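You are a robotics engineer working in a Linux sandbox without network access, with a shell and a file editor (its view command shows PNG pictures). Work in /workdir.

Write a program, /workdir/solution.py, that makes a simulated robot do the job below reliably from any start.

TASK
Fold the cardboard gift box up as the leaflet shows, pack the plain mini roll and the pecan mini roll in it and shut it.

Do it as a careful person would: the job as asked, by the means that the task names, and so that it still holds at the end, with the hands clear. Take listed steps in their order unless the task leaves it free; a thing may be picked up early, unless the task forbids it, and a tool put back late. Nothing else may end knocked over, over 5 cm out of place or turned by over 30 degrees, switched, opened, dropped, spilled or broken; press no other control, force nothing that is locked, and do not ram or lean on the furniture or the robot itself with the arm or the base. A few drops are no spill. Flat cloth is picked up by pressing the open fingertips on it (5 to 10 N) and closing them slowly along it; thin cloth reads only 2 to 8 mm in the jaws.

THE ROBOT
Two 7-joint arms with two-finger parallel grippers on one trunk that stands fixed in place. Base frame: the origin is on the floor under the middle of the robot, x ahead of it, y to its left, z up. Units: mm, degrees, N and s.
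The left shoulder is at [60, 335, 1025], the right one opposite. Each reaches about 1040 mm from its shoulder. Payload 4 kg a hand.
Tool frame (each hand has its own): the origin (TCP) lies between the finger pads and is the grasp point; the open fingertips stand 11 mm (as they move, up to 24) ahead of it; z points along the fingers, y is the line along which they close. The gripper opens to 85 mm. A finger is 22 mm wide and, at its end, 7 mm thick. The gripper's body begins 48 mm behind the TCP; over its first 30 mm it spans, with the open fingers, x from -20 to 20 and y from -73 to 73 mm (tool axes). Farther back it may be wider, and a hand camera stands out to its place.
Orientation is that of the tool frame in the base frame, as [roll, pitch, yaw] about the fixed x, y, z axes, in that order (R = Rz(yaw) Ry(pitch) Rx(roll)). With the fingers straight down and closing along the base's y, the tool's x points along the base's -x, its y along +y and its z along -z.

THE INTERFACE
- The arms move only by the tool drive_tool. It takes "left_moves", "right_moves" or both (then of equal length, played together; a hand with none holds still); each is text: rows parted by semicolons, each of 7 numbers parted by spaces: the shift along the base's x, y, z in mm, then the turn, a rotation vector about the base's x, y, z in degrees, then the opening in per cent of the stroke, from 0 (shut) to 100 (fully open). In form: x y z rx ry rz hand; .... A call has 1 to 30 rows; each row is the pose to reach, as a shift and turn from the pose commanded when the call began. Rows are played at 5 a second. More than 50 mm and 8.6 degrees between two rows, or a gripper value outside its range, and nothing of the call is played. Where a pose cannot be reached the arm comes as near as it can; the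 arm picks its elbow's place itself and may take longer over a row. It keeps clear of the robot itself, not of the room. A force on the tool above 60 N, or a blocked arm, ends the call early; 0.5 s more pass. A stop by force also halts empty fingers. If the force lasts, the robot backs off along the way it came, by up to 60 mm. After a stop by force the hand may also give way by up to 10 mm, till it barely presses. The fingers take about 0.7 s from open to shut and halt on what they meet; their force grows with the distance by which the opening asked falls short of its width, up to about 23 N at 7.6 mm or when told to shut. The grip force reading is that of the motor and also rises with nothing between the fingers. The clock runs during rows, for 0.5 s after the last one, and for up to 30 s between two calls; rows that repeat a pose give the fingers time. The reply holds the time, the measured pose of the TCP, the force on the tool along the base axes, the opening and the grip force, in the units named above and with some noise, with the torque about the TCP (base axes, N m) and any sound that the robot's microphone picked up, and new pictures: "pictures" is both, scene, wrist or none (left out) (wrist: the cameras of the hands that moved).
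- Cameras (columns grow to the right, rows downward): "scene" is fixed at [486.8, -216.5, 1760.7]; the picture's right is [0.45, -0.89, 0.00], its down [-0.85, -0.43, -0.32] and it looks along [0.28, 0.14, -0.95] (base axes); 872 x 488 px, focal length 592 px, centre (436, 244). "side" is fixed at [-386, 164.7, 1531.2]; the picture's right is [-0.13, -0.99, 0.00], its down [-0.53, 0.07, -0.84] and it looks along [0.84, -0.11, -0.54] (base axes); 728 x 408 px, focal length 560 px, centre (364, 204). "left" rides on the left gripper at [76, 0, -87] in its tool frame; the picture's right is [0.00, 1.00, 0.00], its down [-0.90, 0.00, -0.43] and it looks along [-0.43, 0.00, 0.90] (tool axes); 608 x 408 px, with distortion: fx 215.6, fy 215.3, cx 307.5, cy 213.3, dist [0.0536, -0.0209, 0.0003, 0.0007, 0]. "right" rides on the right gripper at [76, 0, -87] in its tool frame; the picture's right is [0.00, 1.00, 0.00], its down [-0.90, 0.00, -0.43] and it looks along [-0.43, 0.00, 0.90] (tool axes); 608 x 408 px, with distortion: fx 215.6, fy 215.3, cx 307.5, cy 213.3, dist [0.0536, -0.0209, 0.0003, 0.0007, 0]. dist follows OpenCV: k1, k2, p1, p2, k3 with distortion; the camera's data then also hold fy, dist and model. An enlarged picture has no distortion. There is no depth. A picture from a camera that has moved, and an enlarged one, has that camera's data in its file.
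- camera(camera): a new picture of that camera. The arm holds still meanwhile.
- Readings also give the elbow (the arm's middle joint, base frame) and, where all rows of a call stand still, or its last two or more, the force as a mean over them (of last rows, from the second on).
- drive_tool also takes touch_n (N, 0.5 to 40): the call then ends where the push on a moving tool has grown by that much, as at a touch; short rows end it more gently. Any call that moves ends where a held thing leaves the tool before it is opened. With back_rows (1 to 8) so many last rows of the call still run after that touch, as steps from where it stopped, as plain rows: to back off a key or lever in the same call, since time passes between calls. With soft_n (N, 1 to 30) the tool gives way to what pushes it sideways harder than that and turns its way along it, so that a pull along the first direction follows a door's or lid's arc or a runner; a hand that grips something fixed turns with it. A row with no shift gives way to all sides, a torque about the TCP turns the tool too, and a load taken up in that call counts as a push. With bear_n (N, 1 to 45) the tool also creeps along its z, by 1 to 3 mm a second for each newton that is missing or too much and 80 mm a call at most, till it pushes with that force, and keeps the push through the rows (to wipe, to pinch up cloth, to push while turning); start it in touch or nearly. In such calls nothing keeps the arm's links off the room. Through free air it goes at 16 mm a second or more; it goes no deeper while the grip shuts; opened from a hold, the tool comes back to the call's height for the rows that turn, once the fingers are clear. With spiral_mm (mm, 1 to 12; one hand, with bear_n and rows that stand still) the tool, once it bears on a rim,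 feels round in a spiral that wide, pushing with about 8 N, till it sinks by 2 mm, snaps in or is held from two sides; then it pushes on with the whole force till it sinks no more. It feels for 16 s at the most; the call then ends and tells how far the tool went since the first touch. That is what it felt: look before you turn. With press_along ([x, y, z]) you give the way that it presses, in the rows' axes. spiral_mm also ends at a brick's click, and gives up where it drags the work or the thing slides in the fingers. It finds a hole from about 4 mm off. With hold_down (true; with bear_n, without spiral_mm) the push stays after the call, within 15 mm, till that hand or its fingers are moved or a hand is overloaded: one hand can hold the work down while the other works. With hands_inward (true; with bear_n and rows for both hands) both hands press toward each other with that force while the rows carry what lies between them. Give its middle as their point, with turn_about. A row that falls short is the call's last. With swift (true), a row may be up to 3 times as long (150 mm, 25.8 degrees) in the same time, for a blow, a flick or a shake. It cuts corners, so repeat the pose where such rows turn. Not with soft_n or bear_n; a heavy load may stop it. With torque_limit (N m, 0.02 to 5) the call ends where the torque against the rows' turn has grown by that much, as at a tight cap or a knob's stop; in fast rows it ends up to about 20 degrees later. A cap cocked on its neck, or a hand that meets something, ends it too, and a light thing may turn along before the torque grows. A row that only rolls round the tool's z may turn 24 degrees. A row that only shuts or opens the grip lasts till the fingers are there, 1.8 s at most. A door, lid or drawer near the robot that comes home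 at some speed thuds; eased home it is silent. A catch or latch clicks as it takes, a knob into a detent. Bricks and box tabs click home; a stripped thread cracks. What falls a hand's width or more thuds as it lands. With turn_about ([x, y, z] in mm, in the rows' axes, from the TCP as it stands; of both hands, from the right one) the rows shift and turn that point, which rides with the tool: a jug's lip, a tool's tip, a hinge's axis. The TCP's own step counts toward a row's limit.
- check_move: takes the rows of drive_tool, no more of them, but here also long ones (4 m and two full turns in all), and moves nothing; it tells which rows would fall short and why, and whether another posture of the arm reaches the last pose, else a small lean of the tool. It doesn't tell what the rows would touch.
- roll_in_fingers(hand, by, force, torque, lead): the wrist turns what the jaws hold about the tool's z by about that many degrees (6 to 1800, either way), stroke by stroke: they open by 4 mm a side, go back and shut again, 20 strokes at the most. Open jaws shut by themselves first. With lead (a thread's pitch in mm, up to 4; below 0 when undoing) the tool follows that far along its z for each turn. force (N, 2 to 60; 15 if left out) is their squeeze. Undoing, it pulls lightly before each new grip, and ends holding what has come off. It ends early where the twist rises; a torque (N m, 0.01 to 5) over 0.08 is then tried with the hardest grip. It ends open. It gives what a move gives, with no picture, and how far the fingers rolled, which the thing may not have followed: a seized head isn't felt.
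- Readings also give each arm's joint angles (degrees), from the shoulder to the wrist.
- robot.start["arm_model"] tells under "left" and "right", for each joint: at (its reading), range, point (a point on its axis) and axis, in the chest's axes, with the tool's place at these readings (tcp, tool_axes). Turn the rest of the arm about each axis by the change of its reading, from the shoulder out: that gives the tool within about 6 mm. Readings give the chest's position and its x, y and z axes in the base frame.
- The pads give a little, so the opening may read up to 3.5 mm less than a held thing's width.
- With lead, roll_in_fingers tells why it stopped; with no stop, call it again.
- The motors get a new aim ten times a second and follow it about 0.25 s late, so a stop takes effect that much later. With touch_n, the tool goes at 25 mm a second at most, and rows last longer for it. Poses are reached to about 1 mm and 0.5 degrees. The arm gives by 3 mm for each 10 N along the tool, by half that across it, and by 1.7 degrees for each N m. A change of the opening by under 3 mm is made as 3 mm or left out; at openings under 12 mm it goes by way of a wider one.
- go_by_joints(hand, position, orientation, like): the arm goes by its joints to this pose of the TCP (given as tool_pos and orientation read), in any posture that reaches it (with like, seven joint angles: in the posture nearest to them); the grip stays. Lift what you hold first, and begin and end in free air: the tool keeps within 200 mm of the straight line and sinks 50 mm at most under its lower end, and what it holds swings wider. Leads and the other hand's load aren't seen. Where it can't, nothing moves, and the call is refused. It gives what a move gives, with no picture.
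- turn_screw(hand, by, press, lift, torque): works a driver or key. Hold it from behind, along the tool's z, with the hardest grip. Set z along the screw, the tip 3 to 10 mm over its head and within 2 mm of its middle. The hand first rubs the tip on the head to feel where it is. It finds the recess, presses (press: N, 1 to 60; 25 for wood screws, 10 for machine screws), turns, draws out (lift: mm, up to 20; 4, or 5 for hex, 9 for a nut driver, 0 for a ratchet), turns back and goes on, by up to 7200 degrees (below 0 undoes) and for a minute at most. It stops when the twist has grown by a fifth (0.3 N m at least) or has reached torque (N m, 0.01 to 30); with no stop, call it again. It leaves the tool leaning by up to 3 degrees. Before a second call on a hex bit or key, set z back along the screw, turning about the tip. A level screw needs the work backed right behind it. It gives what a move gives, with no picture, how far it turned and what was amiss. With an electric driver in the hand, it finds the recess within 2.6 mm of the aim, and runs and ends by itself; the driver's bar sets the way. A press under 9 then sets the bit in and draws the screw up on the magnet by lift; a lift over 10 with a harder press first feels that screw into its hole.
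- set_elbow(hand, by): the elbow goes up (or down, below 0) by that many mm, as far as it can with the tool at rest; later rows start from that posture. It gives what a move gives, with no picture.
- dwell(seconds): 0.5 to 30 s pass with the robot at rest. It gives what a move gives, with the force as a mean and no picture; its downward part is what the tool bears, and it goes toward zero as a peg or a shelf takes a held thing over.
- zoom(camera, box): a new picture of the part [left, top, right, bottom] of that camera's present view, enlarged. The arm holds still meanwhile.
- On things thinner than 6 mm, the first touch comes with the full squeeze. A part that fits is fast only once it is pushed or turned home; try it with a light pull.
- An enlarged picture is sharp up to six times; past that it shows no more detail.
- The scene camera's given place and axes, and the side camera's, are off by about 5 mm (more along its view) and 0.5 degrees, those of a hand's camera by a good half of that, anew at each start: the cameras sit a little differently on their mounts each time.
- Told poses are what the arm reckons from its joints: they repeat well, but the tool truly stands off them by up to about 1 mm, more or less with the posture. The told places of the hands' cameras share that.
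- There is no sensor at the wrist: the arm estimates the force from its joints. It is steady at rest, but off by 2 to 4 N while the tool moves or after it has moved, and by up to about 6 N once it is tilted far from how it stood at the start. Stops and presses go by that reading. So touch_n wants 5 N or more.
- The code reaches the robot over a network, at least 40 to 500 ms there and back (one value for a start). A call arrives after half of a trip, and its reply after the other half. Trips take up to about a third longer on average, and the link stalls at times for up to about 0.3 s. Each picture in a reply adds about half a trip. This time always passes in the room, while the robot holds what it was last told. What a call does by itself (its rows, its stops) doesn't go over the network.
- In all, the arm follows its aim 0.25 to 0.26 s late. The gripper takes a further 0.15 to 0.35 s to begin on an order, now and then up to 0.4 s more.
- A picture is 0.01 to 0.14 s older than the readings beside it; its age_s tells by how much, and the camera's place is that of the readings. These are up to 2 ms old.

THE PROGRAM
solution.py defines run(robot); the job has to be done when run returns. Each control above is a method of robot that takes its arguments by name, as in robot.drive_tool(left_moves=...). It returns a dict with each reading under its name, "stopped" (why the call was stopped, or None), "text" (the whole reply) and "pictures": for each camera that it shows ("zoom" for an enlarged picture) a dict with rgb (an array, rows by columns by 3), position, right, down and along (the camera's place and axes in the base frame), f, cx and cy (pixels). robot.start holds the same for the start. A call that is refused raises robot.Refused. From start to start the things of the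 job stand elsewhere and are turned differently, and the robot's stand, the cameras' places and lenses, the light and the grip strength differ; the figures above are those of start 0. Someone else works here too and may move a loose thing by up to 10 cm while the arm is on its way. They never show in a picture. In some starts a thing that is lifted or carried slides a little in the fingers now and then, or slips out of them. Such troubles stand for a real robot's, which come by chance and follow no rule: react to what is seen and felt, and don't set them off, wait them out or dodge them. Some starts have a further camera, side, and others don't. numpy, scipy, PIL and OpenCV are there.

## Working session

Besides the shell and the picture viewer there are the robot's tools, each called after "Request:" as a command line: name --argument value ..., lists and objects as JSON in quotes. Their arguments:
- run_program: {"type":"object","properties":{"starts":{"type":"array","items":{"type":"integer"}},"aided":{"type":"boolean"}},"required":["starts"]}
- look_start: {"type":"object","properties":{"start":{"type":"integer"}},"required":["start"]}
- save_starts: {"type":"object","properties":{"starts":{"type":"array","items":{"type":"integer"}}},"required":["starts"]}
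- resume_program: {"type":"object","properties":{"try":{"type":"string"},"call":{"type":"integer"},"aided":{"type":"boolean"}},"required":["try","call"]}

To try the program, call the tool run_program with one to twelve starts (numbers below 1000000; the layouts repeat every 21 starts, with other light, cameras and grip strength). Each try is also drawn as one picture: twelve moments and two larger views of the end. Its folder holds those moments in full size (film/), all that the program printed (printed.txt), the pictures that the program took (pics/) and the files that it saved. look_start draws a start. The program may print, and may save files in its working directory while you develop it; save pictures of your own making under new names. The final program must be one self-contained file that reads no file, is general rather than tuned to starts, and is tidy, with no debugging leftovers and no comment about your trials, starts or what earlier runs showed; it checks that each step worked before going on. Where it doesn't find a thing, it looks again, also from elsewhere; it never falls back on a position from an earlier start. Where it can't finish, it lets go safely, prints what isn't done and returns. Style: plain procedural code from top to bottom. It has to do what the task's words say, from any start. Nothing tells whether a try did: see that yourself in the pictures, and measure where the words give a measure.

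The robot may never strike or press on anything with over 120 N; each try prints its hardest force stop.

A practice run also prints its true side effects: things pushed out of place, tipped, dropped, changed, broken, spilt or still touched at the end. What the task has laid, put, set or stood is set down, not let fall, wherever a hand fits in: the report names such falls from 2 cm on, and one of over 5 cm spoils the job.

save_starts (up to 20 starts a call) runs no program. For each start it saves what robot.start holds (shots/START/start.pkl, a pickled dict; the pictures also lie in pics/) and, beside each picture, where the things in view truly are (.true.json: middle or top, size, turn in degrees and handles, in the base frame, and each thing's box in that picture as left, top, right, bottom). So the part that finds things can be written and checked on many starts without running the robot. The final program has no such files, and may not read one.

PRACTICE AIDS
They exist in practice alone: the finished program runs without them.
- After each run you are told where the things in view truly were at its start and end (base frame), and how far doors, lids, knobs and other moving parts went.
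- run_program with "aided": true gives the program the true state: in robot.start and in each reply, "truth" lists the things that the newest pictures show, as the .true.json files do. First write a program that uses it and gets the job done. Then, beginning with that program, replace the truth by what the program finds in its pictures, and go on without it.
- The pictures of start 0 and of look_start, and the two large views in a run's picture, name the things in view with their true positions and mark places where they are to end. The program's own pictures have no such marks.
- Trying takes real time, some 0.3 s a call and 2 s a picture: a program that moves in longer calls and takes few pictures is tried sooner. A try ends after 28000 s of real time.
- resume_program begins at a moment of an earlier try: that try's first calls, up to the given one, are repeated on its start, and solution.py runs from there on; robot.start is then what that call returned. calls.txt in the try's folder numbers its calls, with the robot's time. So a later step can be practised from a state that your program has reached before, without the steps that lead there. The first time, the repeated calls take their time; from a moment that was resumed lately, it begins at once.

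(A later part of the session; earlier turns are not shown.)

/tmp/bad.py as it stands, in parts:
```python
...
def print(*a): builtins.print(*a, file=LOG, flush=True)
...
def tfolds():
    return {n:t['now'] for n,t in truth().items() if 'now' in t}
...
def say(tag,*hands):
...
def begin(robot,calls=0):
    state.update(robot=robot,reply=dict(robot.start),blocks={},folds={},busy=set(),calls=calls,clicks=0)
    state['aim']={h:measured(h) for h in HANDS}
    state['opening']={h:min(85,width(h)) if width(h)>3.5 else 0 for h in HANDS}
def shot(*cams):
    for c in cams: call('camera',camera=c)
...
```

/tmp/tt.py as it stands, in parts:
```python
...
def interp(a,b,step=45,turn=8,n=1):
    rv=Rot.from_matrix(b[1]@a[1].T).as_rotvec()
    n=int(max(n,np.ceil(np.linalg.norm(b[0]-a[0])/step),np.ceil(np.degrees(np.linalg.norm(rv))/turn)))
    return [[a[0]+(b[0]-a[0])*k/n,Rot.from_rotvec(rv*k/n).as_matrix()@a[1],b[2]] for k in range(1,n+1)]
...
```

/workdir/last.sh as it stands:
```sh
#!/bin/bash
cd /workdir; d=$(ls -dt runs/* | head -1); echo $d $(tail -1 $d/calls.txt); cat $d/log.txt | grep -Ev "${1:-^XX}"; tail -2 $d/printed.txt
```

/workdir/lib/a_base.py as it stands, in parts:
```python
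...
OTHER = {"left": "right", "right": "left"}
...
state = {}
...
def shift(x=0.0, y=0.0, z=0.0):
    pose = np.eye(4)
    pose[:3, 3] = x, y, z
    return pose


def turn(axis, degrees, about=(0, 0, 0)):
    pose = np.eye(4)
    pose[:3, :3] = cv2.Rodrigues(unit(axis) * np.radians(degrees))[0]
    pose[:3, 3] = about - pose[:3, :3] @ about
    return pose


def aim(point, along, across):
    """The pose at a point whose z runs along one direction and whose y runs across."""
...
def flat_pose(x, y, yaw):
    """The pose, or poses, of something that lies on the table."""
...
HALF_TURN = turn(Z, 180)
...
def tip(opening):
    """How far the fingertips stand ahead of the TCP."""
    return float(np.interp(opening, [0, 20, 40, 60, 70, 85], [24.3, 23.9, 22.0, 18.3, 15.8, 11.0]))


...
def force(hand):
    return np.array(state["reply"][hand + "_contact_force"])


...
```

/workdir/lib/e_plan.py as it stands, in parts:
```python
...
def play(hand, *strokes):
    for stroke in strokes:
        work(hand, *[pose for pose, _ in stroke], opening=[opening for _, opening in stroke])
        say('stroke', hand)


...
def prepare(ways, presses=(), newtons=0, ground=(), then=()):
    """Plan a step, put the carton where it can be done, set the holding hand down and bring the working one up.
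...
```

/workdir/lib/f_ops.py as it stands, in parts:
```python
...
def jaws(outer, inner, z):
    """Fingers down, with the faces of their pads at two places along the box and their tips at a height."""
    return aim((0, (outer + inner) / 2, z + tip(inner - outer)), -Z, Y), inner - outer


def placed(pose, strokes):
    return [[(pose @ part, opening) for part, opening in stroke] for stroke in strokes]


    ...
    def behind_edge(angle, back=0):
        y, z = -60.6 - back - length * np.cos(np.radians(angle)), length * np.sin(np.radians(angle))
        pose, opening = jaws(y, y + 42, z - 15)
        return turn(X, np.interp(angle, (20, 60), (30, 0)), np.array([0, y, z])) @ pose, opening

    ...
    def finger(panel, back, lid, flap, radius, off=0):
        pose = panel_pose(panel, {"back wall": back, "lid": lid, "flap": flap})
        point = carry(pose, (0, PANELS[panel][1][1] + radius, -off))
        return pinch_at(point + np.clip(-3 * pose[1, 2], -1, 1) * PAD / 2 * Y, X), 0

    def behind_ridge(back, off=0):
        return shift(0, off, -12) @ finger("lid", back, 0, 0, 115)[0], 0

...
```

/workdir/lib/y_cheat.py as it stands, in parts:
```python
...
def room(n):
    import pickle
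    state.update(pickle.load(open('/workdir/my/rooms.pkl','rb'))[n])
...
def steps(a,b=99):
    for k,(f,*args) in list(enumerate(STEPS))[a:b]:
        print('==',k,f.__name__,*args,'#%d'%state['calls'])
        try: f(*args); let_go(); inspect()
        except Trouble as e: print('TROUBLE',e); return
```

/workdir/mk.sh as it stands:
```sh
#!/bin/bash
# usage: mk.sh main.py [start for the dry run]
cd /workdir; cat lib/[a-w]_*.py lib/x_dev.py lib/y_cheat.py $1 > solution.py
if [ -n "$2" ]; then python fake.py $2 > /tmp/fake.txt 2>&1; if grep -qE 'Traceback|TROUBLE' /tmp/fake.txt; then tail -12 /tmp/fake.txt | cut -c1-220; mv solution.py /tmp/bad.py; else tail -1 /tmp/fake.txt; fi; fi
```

```bash
cd /workdir; cat lib/f_ops.py lib/x_dev.py lib/y_cheat.py
```

```text
# ---------------------------------------------------------------- folding
# Folded card springs back by about two fifths, so each panel is bent past its place and kept there a while.

def jaws(outer, inner, z):
    """Fingers down, with the faces of their pads at two places along the box and their tips at a height."""
    return aim((0, (outer + inner) / 2, z + tip(inner - outer)), -Z, Y), inner - outer


def placed(pose, strokes):
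    return [[(pose @ part, opening) for part, opening in stroke] for stroke in strokes]


def raise_side(side):
    """Lift a side off the table by its edge with one pad, and bend it over."""
    name, s, length, peak = side + " side", SIDES[side], 49.3, 156

    def pad_at(reach, height, opening=70):
        pose = shift(s * (84 + reach), 0, height) @ turn(Y, 3.5 * s) @ aim((0, 0, 0), -Z, s * X)
        return pose @ shift(0, -opening / 2, -tip(opening)), opening

    def pad_on(angle, opening=70, back=0):
        cos, sin = np.cos(np.radians(angle)), np.sin(np.radians(angle))
        radius = length if angle < 90 else length - 11
        below = np.interp(angle, [30, 60, 80], [4, 8, 11]) if angle < 90 else 0
        return pad_at(radius * cos + 1.5 * sin - 1 + back, 1.5 + radius * sin - 1.5 * cos - below, opening)

    start = state["folds"].get(name, 0)
    hand, (down, up, upright, over, away) = prepare([[
        [pad_at(length + 5, 6), pad_at(length + 5, -1.5), pad_at(length, -1.5)] if start < 35
        else [pad_on(min(start, 80), back=12)],
        [pad_on(angle) for angle in np.linspace(np.clip(start, 47, 75), 75, 4)],
        [pad_on(angle) for angle in (87, 95, 102)],
        [pad_on(104, opening) for opening in np.linspace(65, 15, 11)]
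        + [pad_on(angle, 15) for angle in np.linspace(110, peak, 6)],
        [pad_on(angle, 15) for angle in np.linspace(peak, 100, 4)] + [pad_at(1, length + 8, 15)]]],
        holds([(-45 * s, 0, CARD), (-25 * s, 45, CARD), (-25 * s, -45, CARD)]), 28, [(145 * s, 15), (145 * s, -15)])
    box, anchor = state["box"], measured(OTHER[hand])[:2, 3]
    play(hand, down[:1])
    if start < 35:
        work(hand, *[pose for pose, _ in down[1:]], step=4)
        inward = -s * box[:3, 0]
        rises = [0, 0, 0, 0, 0, 2, *np.arange(4, 0.65 * length, 3)]
        move(hand, *[shift(z=rise) @ state["aim"][hand] for rise in rises], bear_n=15, press_along=inward.tolist())
        say('bear', hand)
        state["aim"][hand] = shift(*(4 * inward)) @ state["aim"][hand]
    for stroke in (up, upright, over):
        state["box"] = shift(*(measured(OTHER[hand])[:2, 3] - anchor)) @ box
        play(hand, stroke)
        if stroke is not over:
            state["aim"][hand] = measured(hand)
    call("dwell", seconds=5)
    play(hand, away)
    state["folds"][name] = 89


def fold_ear(side, end):
    """Pinch an ear and turn it in."""
    s, e = SIDES[side], 1 if end == "back" else -1
    crease = np.array([84 * s, 58.2 * e, 0])

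    def on_ear(angle, opening=0, outward=0):
        return turn(Z * s * e, angle, crease) @ pinch_at(crease + (outward * s, 36 * e, 33), X), opening

    hand, (close, over, back) = prepare([[
        [on_ear(0, *step) for step in np.linspace((56, 14), (12, 1), 7)] + [on_ear(0, 12)],
        [on_ear(angle) for angle in np.linspace(0, 150, 20)],
        [on_ear(angle) for angle in np.linspace(150, 88, 9)] + [on_ear(88, 24)] * 3]],
        holds([(0, -130 * e, CARD), (-30 * s, -20 * e, CARD)]), 20, [(0, -130 * e)])
    play(hand, close)
    pinch(hand, "the ear")
    play(hand, over)
    call("dwell", seconds=4)
    play(hand, back)
    state["folds"]["%s %s ear" % (side, end)] = 88


# The two long strips: the way they lie, and how far their last crease and their edge are from the base.
STRIPS = {"front wall": (np.eye(4), 55.6, 101.9), "back wall": (HALF_TURN, 162.1, 204.3)}
STRIP_FOOT = np.array([0, -61.6, CARD / 2])


def start_strip(wall):
    """Take the tray by its other end and tip it, so that the table bends a strip up far enough to get under it."""
    side, _, length = STRIPS[wall]
    places = (-48, 48) if wall == "front wall" else (0, -35, 35)
    ways = [placed(side, [[(pinch_at((x, 58, 22), Y), 34)],
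                          [(turn(X, angle, STRIP_FOOT * [1, 1, 0]) @ pinch_at((x, 58, 22), Y), 0)
                           for angle in np.linspace(0, 50, 10)]]) for x in places]
    ground = [tuple(carry(side, (x, -55 - length, 0))[:2]) for x in (-40, 40)]
    hand, (down, tipping) = prepare(ways, ground=ground)
    play(hand, down)
    pinch(hand, "the tray")
    play(hand, tipping)
    call("dwell", seconds=4)
    play(hand, tipping[::-1] + down * 3)
    state["folds"][wall] = 20


def stand_up(wall, depth):
    """Strokes that push a strip upright with one pad and pinch it, so far below its edge."""
    side, _, length = STRIPS[wall]

    def behind_edge(angle, back=0):
        y, z = -60.6 - back - length * np.cos(np.radians(angle)), length * np.sin(np.radians(angle))
        pose, opening = jaws(y, y + 42, z - 15)
        return turn(X, np.interp(angle, (20, 60), (30, 0)), np.array([0, y, z])) @ pose, opening

    start = state["folds"][wall]
    return placed(side, [
        [behind_edge(start, 24)] + [behind_edge(angle) for angle in np.linspace(start, 89, 12)],
        [jaws(-63.1, -63.1 + gap, length - below) for gap, below in np.linspace((38, 16), (15, 24), 4)]
        + [jaws(-63.1, -48.1, length - below) for below in np.linspace(24, depth, 4)]
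        + [(jaws(-61.6, -61.6, length - depth)[0], 15)]])


def crease_end(wall, low, tilt):
    """Stand a strip up, pinch its last panel and bend that in by swinging the strip out under it."""
    side, radius, length = STRIPS[wall]
    hinge = STRIP_FOOT + radius * Z

    def pinched(angle, lean, opening=0):
        way = carry(turn(X, 90 - angle, STRIP_FOOT), hinge) - hinge
        return shift(*way) @ turn(X, -lean, hinge) @ jaws(-61.6, -61.6, length - 28)[0], opening

    way = stand_up(wall, 28) + placed(side, [
        [pinched(*step) for step in np.linspace((90, 0), (low, tilt), 14)],
        [pinched(*step) for step in np.linspace((low, tilt), (44, tilt - 20), 5)] + [pinched(44, tilt - 20, 48)] * 3])
    points = [(0, 48, CARD), (0, 55, CARD)] if wall == "front wall" else [(x, -22, CARD) for x in (0, -40, 40)]
    hand, (up, close, over, back) = prepare([placed(shift(x), way) for x in (-25, 25)], holds(points), 28)
    play(hand, up, close)
    pinch(hand, "the " + wall)
    play(hand, over)
    call("dwell", seconds=4)
    play(hand, back)
    nudge(hand, -34 * state["aim"][hand][:3, 2])
    state["folds"].update({wall: 44, "inner wall" if wall == "front wall" else "flap": tilt + 24})


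def lock_front():
    """Roll the inner wall over the ears between the jaws, and press on the wall's top till its tabs click home."""
    def on_face(front, top, inner, radius, outer=None):
        folds = {"front wall": front, "wall top": top, "inner wall": inner}
        point = carry(panel_pose("inner wall", folds), (0, -117.2 - radius, 0))
        face = point[1] + 1 - 3.5 * (1 + np.clip((180 - front - top - inner) / 20, -1, 1))
        return jaws(face - 48 if outer is None else outer, face, point[2])

    start = state["folds"]["front wall"]
    way = [[on_face(start - 14, 0, 44, 33)] + [on_face(front, 3, 50, 33) for front in np.linspace(start, 90, 6)],
           [on_face(90, *step) for step in np.linspace((5, 60, 33), (11, 95, 36), 5)],
           [on_face(90, *step) for step in np.linspace((12, 103, 37, -72), (13, 135, 42, -63), 7)],
           [jaws(-63, -63 + gap, z) for gap, z in np.linspace((24, 17), (14, 13), 4)] + [(jaws(-57, -57, 12)[0], 0)] * 4,
           [(jaws(-58, -58, z)[0], 0) for z in (10, 8, 6, 4, 6, 8, 10)]]
    locked = {"front wall": 90, "wall top": 86, "inner wall": 94}
    hand, way, (top,) = prepare([placed(shift(x), way) for x in (40, -40)], holds([(0, 48, CARD), (0, 55, CARD)]), 30,
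                                then=[(holds([(x, -58, 55) for x in (-55, 55)], locked), -1)])
    play(hand, *way)
    state["folds"].update(locked)
    withdraw(OTHER[hand])
    grip(hand, 13)
    press_on(OTHER[hand], top, 30)
    say('press', OTHER[hand], hand)
    for _ in range(5):
        nudge(OTHER[hand], -4 * Z, step=1)
        grip(hand, 0)
        say('shut', OTHER[hand], hand)
        grip(hand, 13)
        say('loose', OTHER[hand], hand)
        if state["clicks"] >= 2 or force(OTHER[hand])[2] > 40:
            break
    grip(hand, 30)


def fold_wing(side):
    """One hand stands the lid up and clamps it while the other pushes a wing in."""
    s = SIDES[side]

    def pushing(angle, lean, clear=0):
        cos, sin = np.cos(np.radians(angle)), np.sin(np.radians(angle))
        normal, pose = np.array([s * sin, cos, 0]), turn(Y, s * lean) @ aim((0, 0, 0), -Z, Y)
        clear += CARD / 2 + abs(normal @ pose[:3, :2]) @ (PAD / 2, 7)
        radius = np.interp(angle, (0, 90, 170), (38, 31, 28))
        point = np.array([79.5 * s, 61.7, 120]) + radius * np.array([s * cos, -sin, 0]) + clear * normal
        return shift(*point) @ pose @ shift(z=-tip(0))

    pushes = [[pose @ roll for pose in [pushing(0, lean, 14)] + [pushing(angle, lean) for angle in np.linspace(0, 168, 14)]]
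              for lean in (30, 45) for roll in (np.eye(4), HALF_TURN)]
    way = stand_up("back wall", 60)
    clamp = way[-1][-1][0]
    way.append([(turn(X, -angle, STRIP_FOOT * [1, -1, 1]) @ clamp, 0) for angle in np.linspace(0, 34, 6)])
    hand, (up, close, back), push = prepare([way], holds([(x, -22, CARD) for x in (0, 40 * s)]), 24, then=[(pushes, 1)])
    play(hand, up, close)
    pinch(hand, "the lid")
    nudge(hand, -2 * Z)
    state["folds"]["back wall"] = 90
    withdraw(OTHER[hand])
    travel(OTHER[hand], state["box"] @ hover(push[0]), 0)
    state["busy"].add(OTHER[hand])
    work(OTHER[hand], *push[:7]); say('mid', OTHER[hand], hand)
    work(OTHER[hand], *push[7:])
    call("dwell", seconds=5); say('peak', OTHER[hand], hand)
    work(OTHER[hand], *push[:6:-1])
    state["folds"][side + " wing"] = 92
    withdraw(OTHER[hand])
    play(hand, back + [(back[-1][0], 44)] * 3)
    nudge(hand, -72 * state["aim"][hand][:3, 2])
    state["folds"]["back wall"] = 51


def shut_lid():
    """Push the lid over with a fingertip, tuck its flap in behind the front wall and press it home."""
    def finger(panel, back, lid, flap, radius, off=0):
        pose = panel_pose(panel, {"back wall": back, "lid": lid, "flap": flap})
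        point = carry(pose, (0, PANELS[panel][1][1] + radius, -off))
        return pinch_at(point + np.clip(-3 * pose[1, 2], -1, 1) * PAD / 2 * Y, X), 0

    def behind_ridge(back, off=0):
        return shift(0, off, -12) @ finger("lid", back, 0, 0, 115)[0], 0

    start = state["folds"]["back wall"]
    way = [[behind_ridge(start, 22)] + [behind_ridge(back) for back in np.linspace(start, 88, 10)],
           [finger("lid", 90, *step) for step in np.linspace((8, 0, 100), (60, 0, 112), 10)],
           [finger("flap", 90, *step) for step in np.linspace((60, 62, 2), (58, 78, 20), 6)],
           [finger("flap", 88, *step) for step in np.linspace((60, 78, 20), (66, 108, 22), 8)],
           [finger("flap", 88, *step) for step in np.linspace((66, 108, 22), (77, 101, 22), 6)],
           [finger("flap", 88, 77, 101, radius, 9) for radius in (20, 5, -14)]
           + [finger("lid", 88, lid, 0, 100) for lid in (68, 72, 76)],
           [finger("lid", 90, lid, 0, 100) for lid in np.linspace(78, 90, 6)],
           [finger("lid", 90, 90, 0, 100, off) for off in (-2, -4, -6, -6, -6, -6, -3, 0, 4, 10)]]
    corners = [[shift(78 * s, -63, 52) @ turn(Y, s * aside) @ turn(X, ahead) @ aim((-7 * s, -7, tip(0)), -Z, X) @ roll]
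               for s in (-1, 1) for aside in (18, 28) for ahead in (15, 25) for roll in (np.eye(4), HALF_TURN)]
    hand, way = prepare([placed(shift(x), way) for x in (30, -30)], corners, 14)
    unloaded = force(hand)
    for stroke in way[:-1]:
        for first in range(0, len(stroke), 3):
            play(hand, stroke[first:first + 3])
            if np.linalg.norm(force(hand) - unloaded) > 16:
                raise Trouble("the lid sticks")
    play(hand, way[-1])
    state["folds"].update({"back wall": 90, "lid": 90, "flap": 90})


# ---------------------------------------------------------------- development aids
import builtins
np.set_printoptions(precision=1, suppress=True, linewidth=200)
LOG = open('log.txt', 'w')
def print(*a): builtins.print(*a, file=LOG, flush=True)
SHORT = {'left side':'LS','right side':'RS','left front ear':'LFE','right front ear':'RFE','left back ear':'LBE','right back ear':'RBE','front wall':'FW','wall top':'WT','inner wall':'IW','back wall':'BW','lid':'LID','flap':'FL','left wing':'LW','right wing':'RW'}
def truth():
    return {t['name'].replace('cardboard gift box','').replace('lid ','').strip():t for t in state['reply'].get('truth') or []}
def tfolds():
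    return {n:t['now'] for n,t in truth().items() if 'now' in t}
def tbox():
    T=truth(); M={'':(0,0),'back wall':(0,61.7),'front wall':(0,-61.6),'left side':(-84,0),'right side':(84,0)}
    A=[m for n,m in M.items() if n in T]; B=[T[n]['pivot' if n else 'centre'][:2] for n in M if n in T]
    A=np.array(A,float);B=np.array(B,float);A0=A-A.mean(0);B0=B-B.mean(0)
    a=np.degrees(np.arctan2((A0[:,0]*B0[:,1]-A0[:,1]*B0[:,0]).sum(),(A0*B0).sum())) if len(A)>2 else T['']['yaw']
    c=B.mean(0)-turn(Z,a)[:2,:2]@A.mean(0)
    return flat_pose(c[0],c[1],a)
def cheat():
    state['box']=tbox(); state['folds'].update(tfolds())
def say(tag,*hands):
    r=state['reply']; B=state['box']; T=truth(); out=[tag,'#%d'%state['calls']]
    for h in hands:
        m=measured(h)
        out.append('| %s%s e%s F%s w%.1f'%(h[0],carry(np.linalg.inv(B),m[:3,3]).round(),B[:3,:3].T@(m-state['aim'][h])[:3,3],B[:3,:3].T@force(h),width(h)))
    if '' in T:
        t=T['']; out.append('| box%s y%d t%d'%(carry(np.linalg.inv(B),t['centre']).round(),(t['yaw']-yaw_of(B)+180)%360-180,t['tilt']))
    seen=state.setdefault('said',{})
    for n,a in tfolds().items():
        if abs(a-seen.get(n,0))>1.2: out.append('%s=%.0f'%(SHORT[n],a)); seen[n]=a
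    print(*out)
_call=call
def call(control,**kw):
    r=_call(control,**kw); state['calls']+=1
    for l in r['text'].split('\n'):
        if l.startswith('heard') or 'out of reach' in l: print('   ',l[:200])
    if 'would meet' in r['text']:
        A,B=[balls(h,measured(h),width(h)) for h in HANDS]; D=np.linalg.norm(A[:,None]-B,axis=2)-RADII[:,None]-RADII
        print('    MEET',[(int(D.flat[k]),*map(int,np.unravel_index(k,D.shape))) for k in np.argsort(D,axis=None)[:4]],[round(posture(h,measured(h))[1][2]-r[h+'_elbow'][2]) for h in HANDS])
    if r.get('stopped'): print('    STOP',r['stopped'][:100])
    return r
def begin(robot,calls=0):
    state.update(robot=robot,reply=dict(robot.start),blocks={},folds={},busy=set(),calls=calls,clicks=0)
    state['aim']={h:measured(h) for h in HANDS}
    state['opening']={h:min(85,width(h)) if width(h)>3.5 else 0 for h in HANDS}
def shot(*cams):
    for c in cams: call('camera',camera=c)
def glance(hand):
    call('camera',camera=hand); old=state['box']
    if '' in truth(): state['box']=tbox()
    return True
def inspect():
    shot('scene'); cheat(); say('seen')
def room(n):
    import pickle
    state.update(pickle.load(open('/workdir/my/rooms.pkl','rb'))[n])
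STEPS=[(raise_side,'left'),(raise_side,'right'),(fold_ear,'left','front'),(fold_ear,'right','front'),(fold_ear,'left','back'),(fold_ear,'right','back'),
 (start_strip,'front wall'),(crease_end,'front wall',20,20),(lock_front,),(start_strip,'back wall'),(fold_wing,'left'),(fold_wing,'right'),(crease_end,'back wall',22,35),(shut_lid,)]
def steps(a,b=99):
    for k,(f,*args) in list(enumerate(STEPS))[a:b]:
        print('==',k,f.__name__,*args,'#%d'%state['calls'])
        try: f(*args); let_go(); inspect()
        except Trouble as e: print('TROUBLE',e); return
```

```bash
cd /workdir; cat lib/c_room.py; cat fake.py; cat src/e28.py; cat src/e27.py; cat runs/058_start9/log.txt | tail -40 | cut -c1-220
```

```text
# ---------------------------------------------------------------- pictures

def project(view, points):
    """Pixels and depths of points in a view."""
    local = (points - view["position"]) @ view["axes"].T
    depth = np.maximum(local[..., 2:], 1)
    return view["f"] * local[..., :2] / depth + view["centre"], depth[..., 0]


def sample(image, pixels):
    """An image's values at pixels given in rows and columns; 0 outside it."""
    return cv2.remap(image, np.clip(pixels, -9, 9999).astype(np.float32), None, cv2.INTER_LINEAR)


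def as_view(picture, camera):
    """A picture without distortion, with how blue each pixel is and which ones the robot does not hide."""
    rgb, f, centre = picture["rgb"], picture["f"], np.array([picture["cx"], picture["cy"]])
    clear = np.ones(rgb.shape[:2], np.float32)
    if "dist" in picture:
        lens = np.array([[f, 0, centre[0]], [0, picture["fy"], centre[1]], [0, 0, 1]])
        plain = np.array([[f, 0, centre[0]], [0, f, centre[1]], [0, 0, 1]])
        rgb, clear = (cv2.undistort(image, lens, np.array(picture["dist"]), None, plain) for image in (rgb, clear))
    view = {"camera": camera, "f": f, "centre": centre, "position": np.array(picture["position"]), "clear": clear,
            "axes": np.array([picture["right"], picture["down"], picture["along"]]),
            "rgb": cv2.GaussianBlur(rgb.astype(np.float32), (0, 0), 0.8)}
    red, _, blue = view["rgb"].transpose(2, 0, 1)
    view["blue"] = (blue - red) / (blue + red + 10)
    table = view["blue"][(view["blue"] > 0.02) & (blue > 40)]
    view["blue"] -= np.median(table) if table.size > 500 else 0.1
    for hand in HANDS:
        centres = balls(hand, measured(hand), width(hand), np.array(state["reply"][hand + "_elbow"]))
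        count = 7 if hand == camera else len(RADII)
        for pixel, depth, radius in zip(*project(view, centres[:count]), RADII * 1.25 + 2):
            if depth > radius:
                stretch = np.hypot(1, np.linalg.norm(pixel - centre) / f)
                if stretch < 3:
                    cv2.circle(clear, tuple(pixel.astype(int).tolist()), int(f * radius / depth * stretch), 0, -1)
    return view


# ---------------------------------------------------------------- the room
# Maps of the table's plane have a row for each x and a column for each y.

CELL = 5.0
MAP_CORNER = np.array([0.0, -1200.0])
MAP = np.dstack([*np.mgrid[0:1600:CELL, -1200:1000:CELL], np.full((320, 440), TABLE)])
LEAFLET = np.array([(x, y, z) for y in (-210, 210) for x, z in ((-97, 0), (0, 265), (97, 0))], float)
ROLL = np.array([125.0, 42.0, 38.0])


def cells(points):
    """Columns and rows of points on a map."""
    return ((points[..., :2] - MAP_CORNER) / CELL)[..., ::-1]


def look_up(name, points):
    """The values of one of the room's maps under points."""
    columns, rows = np.moveaxis(np.rint(cells(points)).astype(int), -1, 0)
    return state[name][np.clip(rows, 0, MAP.shape[0] - 1), np.clip(columns, 0, MAP.shape[1] - 1)]


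def painted(*polygons, shape=MAP.shape[:2]):
    mask = np.zeros(shape, np.uint8)
    for polygon in polygons:
        cv2.fillPoly(mask, [np.rint(np.asarray(polygon) * 16).astype(np.int32)], 1, shift=4)
    return mask


def distance_to(mask):
    return CELL * cv2.distanceTransform((mask == 0).astype(np.uint8), cv2.DIST_L2, 5)


def opened(mask, size):
    return cv2.morphologyEx(mask.astype(np.uint8), cv2.MORPH_OPEN, np.ones((size, size), np.uint8)) > 0


def from_above(view):
    """Where a view shows the table's plane, and how blue it is there."""
    pixels = project(view, MAP)[0]
    steep = view["position"][2] - TABLE > 0.42 * np.linalg.norm(MAP - view["position"], axis=2)
    return (sample(view["clear"], pixels) > 0.99) & steep, sample(view["blue"], pixels)


def refine(score, start, steps, rounds=4):
    """Climb to the best score by ever finer steps."""
    best, moves = (score(start), np.array(start, float)), np.array(list(itertools.product((0, -1, 1), repeat=len(start))))
    for scale in 0.5 ** np.arange(rounds):
        for _ in range(20):
            step = max(((score(place), place) for place in best[1] + moves[1:] * steps * scale), key=lambda s: s[0])
            if step[0] <= best[0]:
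                break
            best = step
    return best


def find_blank(bare, card):
    """The flat blank's pose, and how well its shape fits there (1 at best)."""
    best, size = (-np.inf, None), 121
    for yaw in range(0, 360, 4):
        shape = painted(*[carry(turn(Z, yaw), outline(name, {}))[:, 1::-1] / CELL + size // 2 for name in PANELS],
                        shape=(size, size)).astype(np.float32)
        rim = cv2.dilate(shape, np.ones((7, 7))) - shape
        score = (cv2.filter2D(card - 3 * bare, -1, shape, borderType=cv2.BORDER_CONSTANT)
                 + cv2.filter2D(bare - card, -1, 2 * rim, borderType=cv2.BORDER_CONSTANT)) / (shape + 2 * rim).sum()
        cell = np.unravel_index(score.argmax(), score.shape)
        best = max(best, (score[cell], flat_pose(*MAP[cell][:2], yaw)), key=lambda fit: fit[0])
    return best


def find_leaflet(views, bares, pales):
    """The pose of the standing leaflet whose outline best covers the pale part of the table in each view."""
    weights = [pale - 2.0 * bare for bare, pale in zip(bares, pales)]

    def score(place):
        corners, total = carry(flat_pose(*place), LEAFLET), 0
        for view, weight in zip(views, weights):
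            rays = corners - view["position"]
            stretch = np.minimum((view["position"][2] - TABLE) / np.maximum(-rays[:, 2:], 1), 6)
            shadow = cv2.convexHull(cells(view["position"] + rays * stretch).astype(np.float32))[:, 0]
            total += cv2.mean(weight, mask := painted(shadow))[0] * cv2.countNonZero(mask)
        return total

    covered = opened(sum(pales) * (sum(bares) == 0), 9)
    if not covered.any():
        return None
    middle = MAP[np.unravel_index(distance_to(~covered).argmax(), covered.shape)][:2]
    starts = [(*(middle + (x, y)), yaw) for x in (-100, 0, 100) for y in (-100, 0, 100) for yaw in range(0, 180, 15)]
    fits = [refine(score, start, (32, 32, 8)) for start in sorted(starts, key=score)[-3:]]
    return flat_pose(*max(fits, key=lambda fit: fit[0])[1])


def map_room(views):
    """Find the table, the blank and the leaflet, and note what the arms and the carton must keep off."""
    seens, blues = zip(*map(from_above, views))
    bares = [opened(seen & (blue > -0.06), 3) for seen, blue in zip(seens, blues)]
    bare = np.any(bares, 0)
    _, labels, stats, _ = cv2.connectedComponentsWithStats(cv2.dilate(bare.astype(np.uint8), np.ones((5, 5))))
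    bare &= stats[labels, cv2.CC_STAT_AREA] > 800
    if not bare.any():
        return False
    rim = cv2.convexHull(MAP[bare][:, :2].astype(np.float32))[:, 0]
    table = painted(cells(rim)) > 0
    card = np.any([seen & (abs(blue + 0.28) < 0.075) for seen, blue in zip(seens, blues)], 0) & ~bare
    fit, state["box"] = find_blank(bare.astype(np.float32), card.astype(np.float32))
    blank = distance_to(painted(*[cells(carry(state["box"], outline(name, {}))) for name in PANELS])) < 18
    state["inside"] = distance_to(~table) - distance_to(table)
    things = (state["inside"] > 15) & ~bare & ~blank
    leaflet = find_leaflet(views, [part & bare for part in bares],
                           [1.0 * (things & seen & (abs(blue + 0.22) < 0.12)) for seen, blue in zip(seens, blues)])
    if fit < 0.5 or leaflet is None:
        return False
    state["free"] = distance_to(opened(things, 4) | painted(cells(carry(leaflet, LEAFLET[[0, 2, 5, 3]])))
                                | (MAP[..., 0] < 120))
    state["blocks"] = {("leaflet", top): (leaflet, np.array([-half, -210, 0]), np.array([half, 210, top]))
                       for half, top in ((97, 66), (73, 132), (49, 198), (25, 265))}
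    state["blocks"]["mast", 0] = (np.eye(4), np.array([-100, -110, 0]), np.array([110, 110, 2000]))
    corners = np.c_[cv2.boxPoints(cv2.minAreaRect(rim)), [TABLE] * 4]
    for k, (first, second) in enumerate(zip(corners, np.roll(corners, 1, 0))):
        outward = unit(first + second - 2 * corners.mean(0))
        if all(outward @ (first - shoulder) > 120 for shoulder in SHOULDER.values()):
            state["blocks"]["wall", k] = (aim(first, outward, Z), np.array([-3000, -3000, 0]), np.full(3, 3000))
    return True
import sys,pickle,runpy,time,numpy as np,os
from scipy.spatial.transform import Rotation as Rot
class Fake:
    class Refused(Exception): pass
    def __init__(s,n):
        s.start=pickle.load(open(f'/workdir/shots/{n}/start.pkl','rb')); s.r={k:v for k,v in s.start.items() if k!='pictures'}; s.n=0; s.t=0
        s.r['text']=''; s.r['stopped']=None
        for h in ('left','right'): s.r[h+'_elbow']=[0,0,3000]
    def drive_tool(s,**kw):
        s.n+=1
        for h in ('left','right'):
            if h+'_moves' in kw:
                R=np.array([[float(x) for x in r.split()] for r in kw[h+'_moves'].split(';')]); assert len(R)<=30
                A=np.vstack([np.zeros(7),R]); assert np.linalg.norm(np.diff(A[:,:3],axis=0),axis=1).max()<50
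                Q=Rot.from_rotvec(A[:,3:6],degrees=True); assert np.degrees((Q[1:]*Q[:-1].inv()).magnitude()).max()<8.6
                assert 0<=R[:,6].min() and R[:,6].max()<=100
                s.r[h+'_tool_pos']=list(s.r[h+'_tool_pos']+R[-1,:3]); s.r[h+'_orientation']=list((Q[-1]*Rot.from_euler('xyz',s.r[h+'_orientation'],degrees=True)).as_euler('xyz',degrees=True))
                s.r[h+'_grip_width']=max(3,R[-1,6]*.85); k=len(R)
        s.t+=k*.2+.8; s.r['time']=s.t
        return dict(s.r)
    def dwell(s,seconds): s.t+=seconds; return dict(s.r)
    def camera(s,**kw): return dict(s.r)
    def set_elbow(s,**kw): return dict(s.r)
LAY={0:(560.8,26.2,11.6),1:(534,-49,59.2),2:(637,271,52.1),3:(614,179,-163.4),4:(583,-18,-170.3),5:(642,236,158.4),6:(546,-10,-107.1),7:(532,-80,37.2),8:(606,230,-175.5),9:(453,-201,-27.8),10:(529,321,42.2),11:(402,-216,151.4),12:(559,88,93),13:(612,59,28.8),14:(439,-251,37.6),15:(645,218,-157),16:(577.8,218.5,-132.1),17:(582,95,68.8),18:(488,153,57.6),19:(697,270,47.4),20:(571,162,12.1)}
if __name__=='__main__':
    os.chdir('/tmp')
    for n in map(int,sys.argv[1:]):
        G={}; exec(compile(open('/workdir/solution.py').read(),'solution.py','exec'),G)
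        def cheat():
            if 'box' not in G['state']: G['state']['box']=G['flat_pose'](*LAY[n])
        G['cheat']=cheat; G['N']=n; G['say']=lambda *a:None; G['print']=print
        r=Fake(n); t=time.time()
        try: G['run'](r)
        except G['Trouble'] as e: print('TROUBLE',e)
        print('start',n,'calls',r.n,'sim',round(r.t),'cpu %.1f'%(time.time()-t))
TRAY={'left side':89,'right side':90,'left front ear':90,'right front ear':90,'left back ear':86,'right back ear':86,'front wall':90,'wall top':86,'inner wall':94}
def run(robot):
    begin(robot,246); state['folds']={**TRAY,'back wall':18}; cheat(); room(9)
    steps(10)
def run(robot):
    begin(robot); cheat(); room(9)
    steps(0)
== 10 fold_wing left #246
PLAN 6.9 [3.8 0.4 0.  2.3] right [ 400. -125.] -135 slide [[0.4, 0.2, -0.9], [-42.3, -23.3, 29.5]] [[0.7, 0.0, -0.7], [-134.7, 84.2, 137.2]]
seen #261 | box[ 0. -0.  1.] y0 t0 RBE=86 RS=89 BW=18 WT=79 LBE=86 IW=100 FW=90
PLAN 3.5 [0.8 0.4 0.  2.3] right [ 399. -125.] -135  [[0.4, 0.2, -0.9], [-42.3, -23.3, 29.5]] [[0.7, 0.0, -0.7], [-134.7, 84.2, 137.2]]
stroke #273 | r[  0.  44. 211.] e[ 0.5  0.7 -0.3] F[ 0.1 -0.6 -0.3] w41.9 | box[0. 0. 1.] y0 t0 FL=2 LFE=90 LS=90 IW=86 WT=94 LBE=89 BW=81 RFE=90 LID=11 RBE=89
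stroke #274 | r[  0.  63. 169.] e[0.1 1.1 0.3] F[-0.8 -2.   0. ] w15.7 | box[0. 0. 1.] y0 t0 LID=7 BW=82
mid #282 | l[-123.   38.  138.] e[-1.4  0.8  0.3] F[-1.9  4.2 -2.7] w0.0 | r[ -0.  60. 169.] e[-0.3 -1.5  2.4] F[-0.2 -5.3  3.7] w3.5 | box[ 3. -7.  1.] y2 t0 FL=-0 LW=51 BW=84 WT=92
peak #284 | l[-75.  44. 136.] e[-3.7 -2.3 -1.3] F[-4.2 -1.7  0. ] w0.0 | r[  2.  64. 168.] e[1.7 2.1 1.3] F[ 2.8 -0.5  4.5] w3.2 | box[  1. -10.   1.] y0 t0 LW=159 LID=12 BW=77
stroke #289 | r[  0. 156. 140.] e[ 0.1  1.3 -0.5] F[ 1.9 -2.  -2.7] w44.2 | box[ 0. -2.  2.] y0 t0 LID=2 LW=93 BW=48 RBE=87 LBE=87
seen #294 | box[ 0. -0.  1.] y0 t0 BW=42
== 11 fold_wing right #294
PLAN 5.4 [2.8 0.5 0.  2. ] left [425. -50.] -60 slide [[-0.4, 0.3, -0.9], [42.3, -23.3, 29.5]] [[-0.7, 0.0, -0.7], [134.7, 84.2, 137.2]]
seen #306 | box[ 1. -0.  1.] y0 t0
PLAN 2.5 [0.  0.5 0.  2. ] left [425. -51.] -60  [[-0.4, 0.3, -0.9], [42.3, -23.3, 29.5]] [[-0.7, 0.0, -0.7], [134.7, 84.2, 137.2]]
stroke #318 | l[  1.  43. 211.] e[ 0.6 -0.4 -0.3] F[ 1.3  1.8 -1.3] w41.9 | box[0. 0. 2.] y0 t1 IW=85 WT=95 RBE=89 BW=84 LID=6
stroke #319 | l[  1.  61. 168.] e[ 1.  -0.1 -0.4] F[-0.2  1.2 -0.6] w15.7 | box[0. 0. 2.] y0 t0 BW=83
mid #326 | r[123.  38. 137.] e[ 1.9  1.6 -0.1] F[ 0.6  3.8 -2.4] w0.0 | l[  1.  58. 167.] e[ 1.4 -3.5  0.2] F[ 0.8 -1.6  3.5] w3.5 | box[-2. -9.  1.] y-2 t0 RW=49 LBE=89 WT=94
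peak #328 | r[ 74.  44. 137.] e[ 2.3 -1.7 -0.5] F[ 0.9 -4.3 -1.6] w0.0 | l[ -1.  64. 166.] e[-1.   2.1 -1.1] F[-4.4  2.   0.5] w3.2 | box[ -2. -11.   2.] y0 t0 RW=160 LID=13 BW=76
stroke #332 | l[  1. 154. 139.] e[ 1.2 -0.6 -0.9] F[ 1.4  1.4 -2.4] w44.2 | box[-1. -1.  2.] y0 t0 LID=2 RW=94 BW=50 RBE=87 LBE=87
seen #338 | box[0. 0. 1.] y0 t0
== 12 crease_end back wall 22 35 #338
PLAN 0.2 [0.2 0.  0. ] left [423. -53.] -60  [[-0.4, 0.3, -0.9], [42.3, -23.3, 29.5]]
stroke #350 | l[-24.  43. 211.] e[ 0.5  0.1 -0.3] F[0.4 1.1 3.8] w41.3 | box[ 1. -0.  1.] y0 t0 WT=95 FL=11 BW=47 LID=50
stroke #351 | l[-24.  61. 201.] e[ 0.5 -0.3  0.4] F[-1.3  0.6  4.1] w14.7 | box[ 1. -0.  1.] y0 t0 BW=31 LID=67
TROUBLE the fingers missed the back wall
```

```bash
cd /workdir; python - <<'E'
import re
p='lib/f_ops.py'; s=open(p).read()
old=s[s.index("    def behind_edge(angle, back=0):"):s.index("        [jaws(-63.1, -63.1 + gap")]
new='''    def behind_edge(angle, back=0, opening=42):
        y, z = -60.6 - back - length * np.cos(np.radians(angle)), length * np.sin(np.radians(angle))
        pose, opening = jaws(y, y + opening, z - np.interp(angle, (20, 40, 70, 89), (15, 22, 22, 15)))
        return turn(X, np.interp(angle, (20, 70), (30, 0)), np.array([0, y, z])) @ pose, opening

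    start = state["folds"][wall]
    return placed(side, [
        [behind_edge(start, 28, 64)] + [behind_edge(angle, 0, opening) for angle, opening in np.linspace((start, 60), (89, 42), 12)],
'''
s=s.replace(old,new).replace('state["folds"]["back wall"] = 51','state["folds"]["back wall"] = 44')
open(p,'w').write(s)
E
cat > src/e29.py <<'E'
TRAY={'left side':89,'right side':90,'left front ear':90,'right front ear':90,'left back ear':86,'right back ear':86,'front wall':90,'wall top':86,'inner wall':94}
def run(robot):
    begin(robot,338); state['folds']={**TRAY,'back wall':44,'left wing':93,'right wing':93}; room(9); state['box']=flat_pose(423,-53,-60)
    shot('scene'); print(tfolds()); shot('left');print(tfolds())
    steps(12)
E
./mk.sh src/e29.py 9
```

```text
start 9 calls 55 sim 98 cpu 1.6
```

Request:
resume_program --try "058_start9" --call 338 --aided true

```text
start 9: the program ran to its end; ended at 791 s after 72 calls; force stops 0; side effects: none; picture: runs/059_start9/film.png
truly, at the start (base frame, mm): cardboard gift box middle [453.0, -201.0, 741.0], turned -28.0 degrees; plain mini roll middle [692.0, -737.0, 767.0], turned 148.0 degrees; cardboard gift box inside top [453.0, -199.0, 743.0], turned -28.0 degrees; pecan mini roll middle [557.0, -652.0, 767.0], turned 148.0 degrees; cardboard gift box left back ear middle [397.0, -74.0, 741.0], turned to 0.0 degrees (shut 90.0, open 0.0); cardboard gift box left lid wing middle [446.0, -5.0, 741.0], turned to 0.0 degrees (shut 90.0, open 0.0); cardboard gift box left side middle [356.0, -150.0, 741.0], turned to 0.0 degrees (shut 90.0, open 0.0); cardboard gift box back wall middle [493.0, -124.0, 741.0], turned to -0.0 degrees (shut 90.0, open 0.0); cardboard gift box lid middle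 [531.0, -53.0, 741.0], turned to -0.0 degrees (shut 90.0, open 0.0); cardboard gift box lid flap middle [566.0, 15.0, 741.0], turned to 0.0 degrees (shut 90.0, open 0.0); cardboard gift box inner wall middle [387.0, -326.0, 741.0], turned to -0.0 degrees (shut 90.0, open 0.0); cardboard gift box left front ear middle [316.0, -227.0, 741.0], turned to -0.0 degrees (shut 90.0, open 0.0); cardboard gift box wall top middle [399.0, -302.0, 741.0], turned to -0.0 degrees (shut 90.0, open 0.0); cardboard gift box right lid wing middle [618.0, -95.0, 741.0], turned to 0.0 degrees (shut 90.0, open 0.0); cardboard gift box front wall middle [412.0, -277.0, 741.0], turned to -0.0 degrees (shut 90.0, open 0.0); cardboard gift box right back ear middle [588.0, -175.0, 741.0], turned to 0.0 degrees (shut 90.0, open 0.0)
truly, at the end (base frame, mm): cardboard gift box middle [397.0, -20.0, 741.0], turned -31.0 degrees; plain mini roll middle [692.0, -737.0, 767.0], turned 148.0 degrees; cardboard gift box inside top [398.0, -18.0, 743.0], turned -31.0 degrees; pecan mini roll middle [557.0, -652.0, 767.0], turned 148.0 degrees; cardboard gift box left lid wing middle [362.0, 76.0, 835.0], turned to 91.9 degrees (shut 90.0, open 0.0); cardboard gift box lid flap middle [428.0, 32.0, 908.0], turned to 19.3 degrees (shut 90.0, open 0.0); cardboard gift box wall top middle [366.0, -70.0, 790.0], turned to 94.4 degrees (shut 90.0, open 0.0); cardboard gift box lid middle [439.0, 50.0, 835.0], turned to 49.9 degrees (shut 90.0, open 0.0); cardboard gift box front wall middle [364.0, -73.0, 766.0], turned to 89.4 degrees (shut 90.0, open 0.0); cardboard gift box inner wall middle [368.0, -67.0, 766.0], turned to 84.7 degrees (shut 90.0, open 0.0); cardboard gift box left back ear middle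 [379.0, 60.0, 766.0], turned to 87.1 degrees (shut 90.0, open 0.0)
truly, parts that move: cardboard gift box left back ear turns from 90 (shut) to 0 (open) degrees: 0 at the start, 0 to 90 on the way, 87.1 at the end; cardboard gift box left lid wing turns from 90 (shut) to 0 (open) degrees: 0 at the start, 0 to 158.8 on the way, 91.9 at the end; cardboard gift box left side turns from 90 (shut) to 0 (open) degrees: 0 at the start, 0 to 89.8 on the way, 89.8 at the end; cardboard gift box back wall turns from 90 (shut) to 0 (open) degrees: -0 at the start, -0 to 90.5 on the way, 51 at the end; cardboard gift box lid turns from 90 (shut) to 0 (open) degrees: -0 at the start, -0.6 to 88.1 on the way, 49.9 at the end; cardboard gift box lid flap turns from 90 (shut) to 0 (open) degrees: 0 at the start, -1.4 to 102 on the way, 19.3 at the end; cardboard gift box inner wall turns from 90 (shut) to 0 (open) degrees: -0 at the start, -0 to 99.7 on the way, 84.7 at the end; cardboard gift box left front ear turns from 90 (shut) to 0 (open) degrees: -0 at the start, -0 to -0 on the way, -0 at the end
```

```bash
cd /workdir; ./last.sh | cut -c1-250
```

```text
runs/059_start9 410 791.3 s camera
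{'wall top': 93.6, 'right side': 89.8, 'left wing': 92.8, 'front wall': 89.4, 'inner wall': 85.5}
{'wall top': 93.6, 'right side': 89.8, 'left wing': 92.8, 'front wall': 89.4, 'inner wall': 85.5}
== 12 crease_end back wall 22 35 #340
PLAN 0.0 [0. 0. 0.] left [423. -53.] -60  [[-0.4, 0.3, -0.9], [42.3, -23.3, 29.5]]
stroke #352 | l[-25.  43. 211.] e[-0.1 -0.3  0.4] F[-0.2  2.9  0.1] w42.2 | box[-1. -0.  3.] y0 t1 RFE=90 RS=90 IW=84 WT=95 FW=90 RBE=89 BW=84 LID=6 RW=94 LW=93 LS=90
stroke #353 | l[-25.  61. 201.] e[ 0.4 -0.2  0.2] F[ 2.4  2.3 -0.2] w14.7 | box[-1. -0.  2.] y0 t1
stroke #355 | l[-24. 191.  93.] e[ 0.6 -0.1  0.5] F[-1.9  0.4  2.3] w2.9 | box[1. 0. 1.] y0 t0 FL=102 LID=1 RBE=87 BW=22
stroke #357 | l[-24. 168. 150.] e[ 0.6 -0.2  0.2] F[ 0.2  1.3 -0.2] w48.0 | box[-1. -0.  2.] y0 t0 FL=58 BW=40
seen #365 | box[-0. -0.  2.] y0 t0
== 13 shut_lid #365
PLAN 4.3 [2.1 0.2 1.9] left [450. -25.] -60 slide [[-0.5, 0.3, -0.9], [82.0, -76.1, 74.4]]
seen #376 | box[0. 0. 1.] y0 t0
PLAN 2.2 [0.  0.2 1.9] left [450. -25.] -60  [[-0.5, 0.3, -0.9], [82.0, -76.1, 74.4]]
stroke #385 | l[-30. 181. 136.] e[ 0.2 -0.3  0.2] F[ 1.6  1.2 -0.3] w0.0 | box[-0. -1.  2.] y0 t0 BW=47 LBE=87
stroke #386 | l[-30. 147. 161.] e[-0.1 -0.1  1.1] F[ 1.4  3.6 -1.2] w0.0 | box[-0. -1.  2.] y1 t0 LID=3 BW=61
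stroke #387 | l[-30. 108. 174.] e[0.1 0.3 0.6] F[1.2 1.4 0.7] w0.0 | box[-1. -1.  2.] y1 t0 LID=5 RBE=89 BW=74 LBE=89
stroke #388 | l[-30.  80. 178.] e[ 0.3 -0.2  0.6] F[-1.6  1.7 -1.5] w0.0 | box[-1. -1.  2.] y1 t1 LID=6 BW=83
stroke #389 | l[-30.  40. 173.] e[ 0.  -0.1  1.2] F[-0.4  1.7 -0.3] w0.0 | box[-1. -2.  3.] y2 t1 LID=15 RBE=90 BW=90 LBE=90
stroke #390 | l[-30.  10. 162.] e[-0.4  0.2  1.1] F[-1.9  2.8 -1. ] w0.0 | box[-5. -6.  3.] y4 t1 LID=31
stroke #391 | l[-30. -16. 141.] e[-0.3  0.1  0.5] F[ 0.1  2.4 -0.9] w0.0 | box[-6. -9.  2.] y6 t0 LID=49
stroke #392 | l[-30. -23. 133.] e[0.1 0.3 1.2] F[1.5 1.7 0.4] w0.0 | box[-6. -9.  2.] y6 t0 LID=55
stroke #393 | l[-30. -55. 129.] e[ 0.4 -0.1  0.7] F[ 1.3  3.2 -0.8] w0.0 | box[-14. -25.   2.] y17 t0 LID=61
stroke #394 | l[-30. -60. 122.] e[ 0.4 -0.2  0.6] F[0.1 1.4 2.1] w0.0 | box[-14. -25.   2.] y17 t0 LID=65
stroke #395 | l[-30. -58. 118.] e[0.3 0.5 2.2] F[-0.3  2.3  2.4] w0.0 | box[-14. -25.   1.] y17 t0 FL=56 LID=68
stroke #396 | l[-30. -56. 110.] e[ 0.1 -0.4  2.8] F[-0.  -0.4  5.4] w0.0 | box[-14. -25.   1.] y17 t0 FL=41 LID=76 BW=85
stroke #397 | l[-30. -55. 106.] e[ 0.3 -1.   3.1] F[-2.3  0.8  3.9] w0.0 | box[-15. -23.   1.] y17 t0 FL=35 LID=78
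stroke #398 | l[-31. -56.  96.] e[-1.1  0.9  1.3] F[-1.   1.   3.3] w0.0 | box[-17. -19.   5.] y18 t2 FL=22 LID=82 BW=88
stroke #399 | l[-31. -60.  84.] e[-0.6  0.4  1.6] F[-2.8  1.4  4.5] w0.0 | box[-19. -19.   9.] y19 t5 FL=1 LID=88 BW=90
stroke #400 | l[-30. -66. 120.] e[0.1 0.1 1.1] F[ 0.6 -0.2  0.4] w0.0 | box[-25. -34.   1.] y25 t0 FL=21 LID=72 BW=85
stroke #401 | l[-29. -23. 105.] e[0.7 0.2 1. ] F[-1.3  1.8  1.7] w0.0 | box[-25. -34.   1.] y25 t0
stroke #402 | l[-30. -33.  90.] e[ 0.2 -0.2  0.9] F[2.5 0.3 1.2] w0.0 | box[-27. -38.   1.] y25 t0 LID=81 BW=88
stroke #403 | l[-29. -38.  79.] e[0.8 0.5 2.4] F[0.1 2.5 3.2] w0.0 | box[-29. -38.   1.] y25 t0 LID=87 FL=15 BW=90
stroke #404 | l[-30. -38.  87.] e[0.3 0.1 0.5] F[ 0.7  0.8 -0.9] w0.0 | box[-31. -40.   1.] y26 t0 LID=81 FL=19
seen #410 | box[ 0. -0.  1.] y0 t0 LID=50 LBE=87
```

```bash
cd /workdir; python - <<'E'
p='lib/f_ops.py'; s=open(p).read()
old=s[s.index("    way = [[behind_ridge(start, 22)]"):s.index("    unloaded = force(hand)")]
new='''    way = [[behind_ridge(start, 22)] + [behind_ridge(back) for back in np.linspace(start, 88, 10)],
           [finger("lid", 90, *step) for step in np.linspace((8, 0, 100), (56, 0, 112), 9)],
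           [finger("flap", 90, *step) for step in np.linspace((56, 62, 2), (54, 76, 22), 6)],
           [finger("flap", 88, *step) for step in np.linspace((55, 80, 22), (62, 114, 22), 9)],
           [finger("flap", 88, *step) for step in np.linspace((64, 113, 22), (77, 103, 22), 6)],
           [finger("flap", 88, 77, 101, radius, 9) for radius in (20, 5, -14)]
           + [finger("lid", 88, lid, 0, 100) for lid in (68, 72, 76)],
           [finger("lid", 90, lid, 0, 100) for lid in np.linspace(78, 90, 6)],
           [finger("lid", 90, 90, 0, 100, off) for off in (-2, -4, -6, -6, -6, -6, -3, 0, 4, 10)]]
    corners = [[shift(x * s, -63, 52) @ turn(X, 24) @ turn(Y, s * aside) @ aim((-7 * s, -7, tip(0)), -Z, X) @ roll]
               for s in (-1, 1) for x in (35, 48) for aside in (30, 42) for roll in (np.eye(4), HALF_TURN)]
    hand, way = prepare([placed(shift(x), way) for x in (38, -38)], corners, 24)
'''
s=s.replace(old,new).replace('''            play(hand, stroke[first:first + 3])
''','''            play(hand, stroke[first:first + 3]); say('   holder', OTHER[hand])
''')
open(p,'w').write(s)
E
cat > src/e29.py <<'E'
TRAY={'left side':89,'right side':90,'left front ear':90,'right front ear':90,'left back ear':86,'right back ear':86,'front wall':90,'wall top':86,'inner wall':94}
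def run(robot):
    begin(robot,365); state['folds']={**TRAY,'back wall':38,'left wing':93,'right wing':93,'flap':58}; room(9); state['box']=flat_pose(423,-53,-60)
    steps(13)
E
./mk.sh src/e29.py 9; grep PLAN /tmp/fake.txt
```

```text
start 9 calls 35 sim 60 cpu 1.0
PLAN 3.5 [0.  2.4 1.1] left [423. -53.] -60  [[-0.7, 0.3, -0.7], [59.1, -78.6, 69.9]]
```

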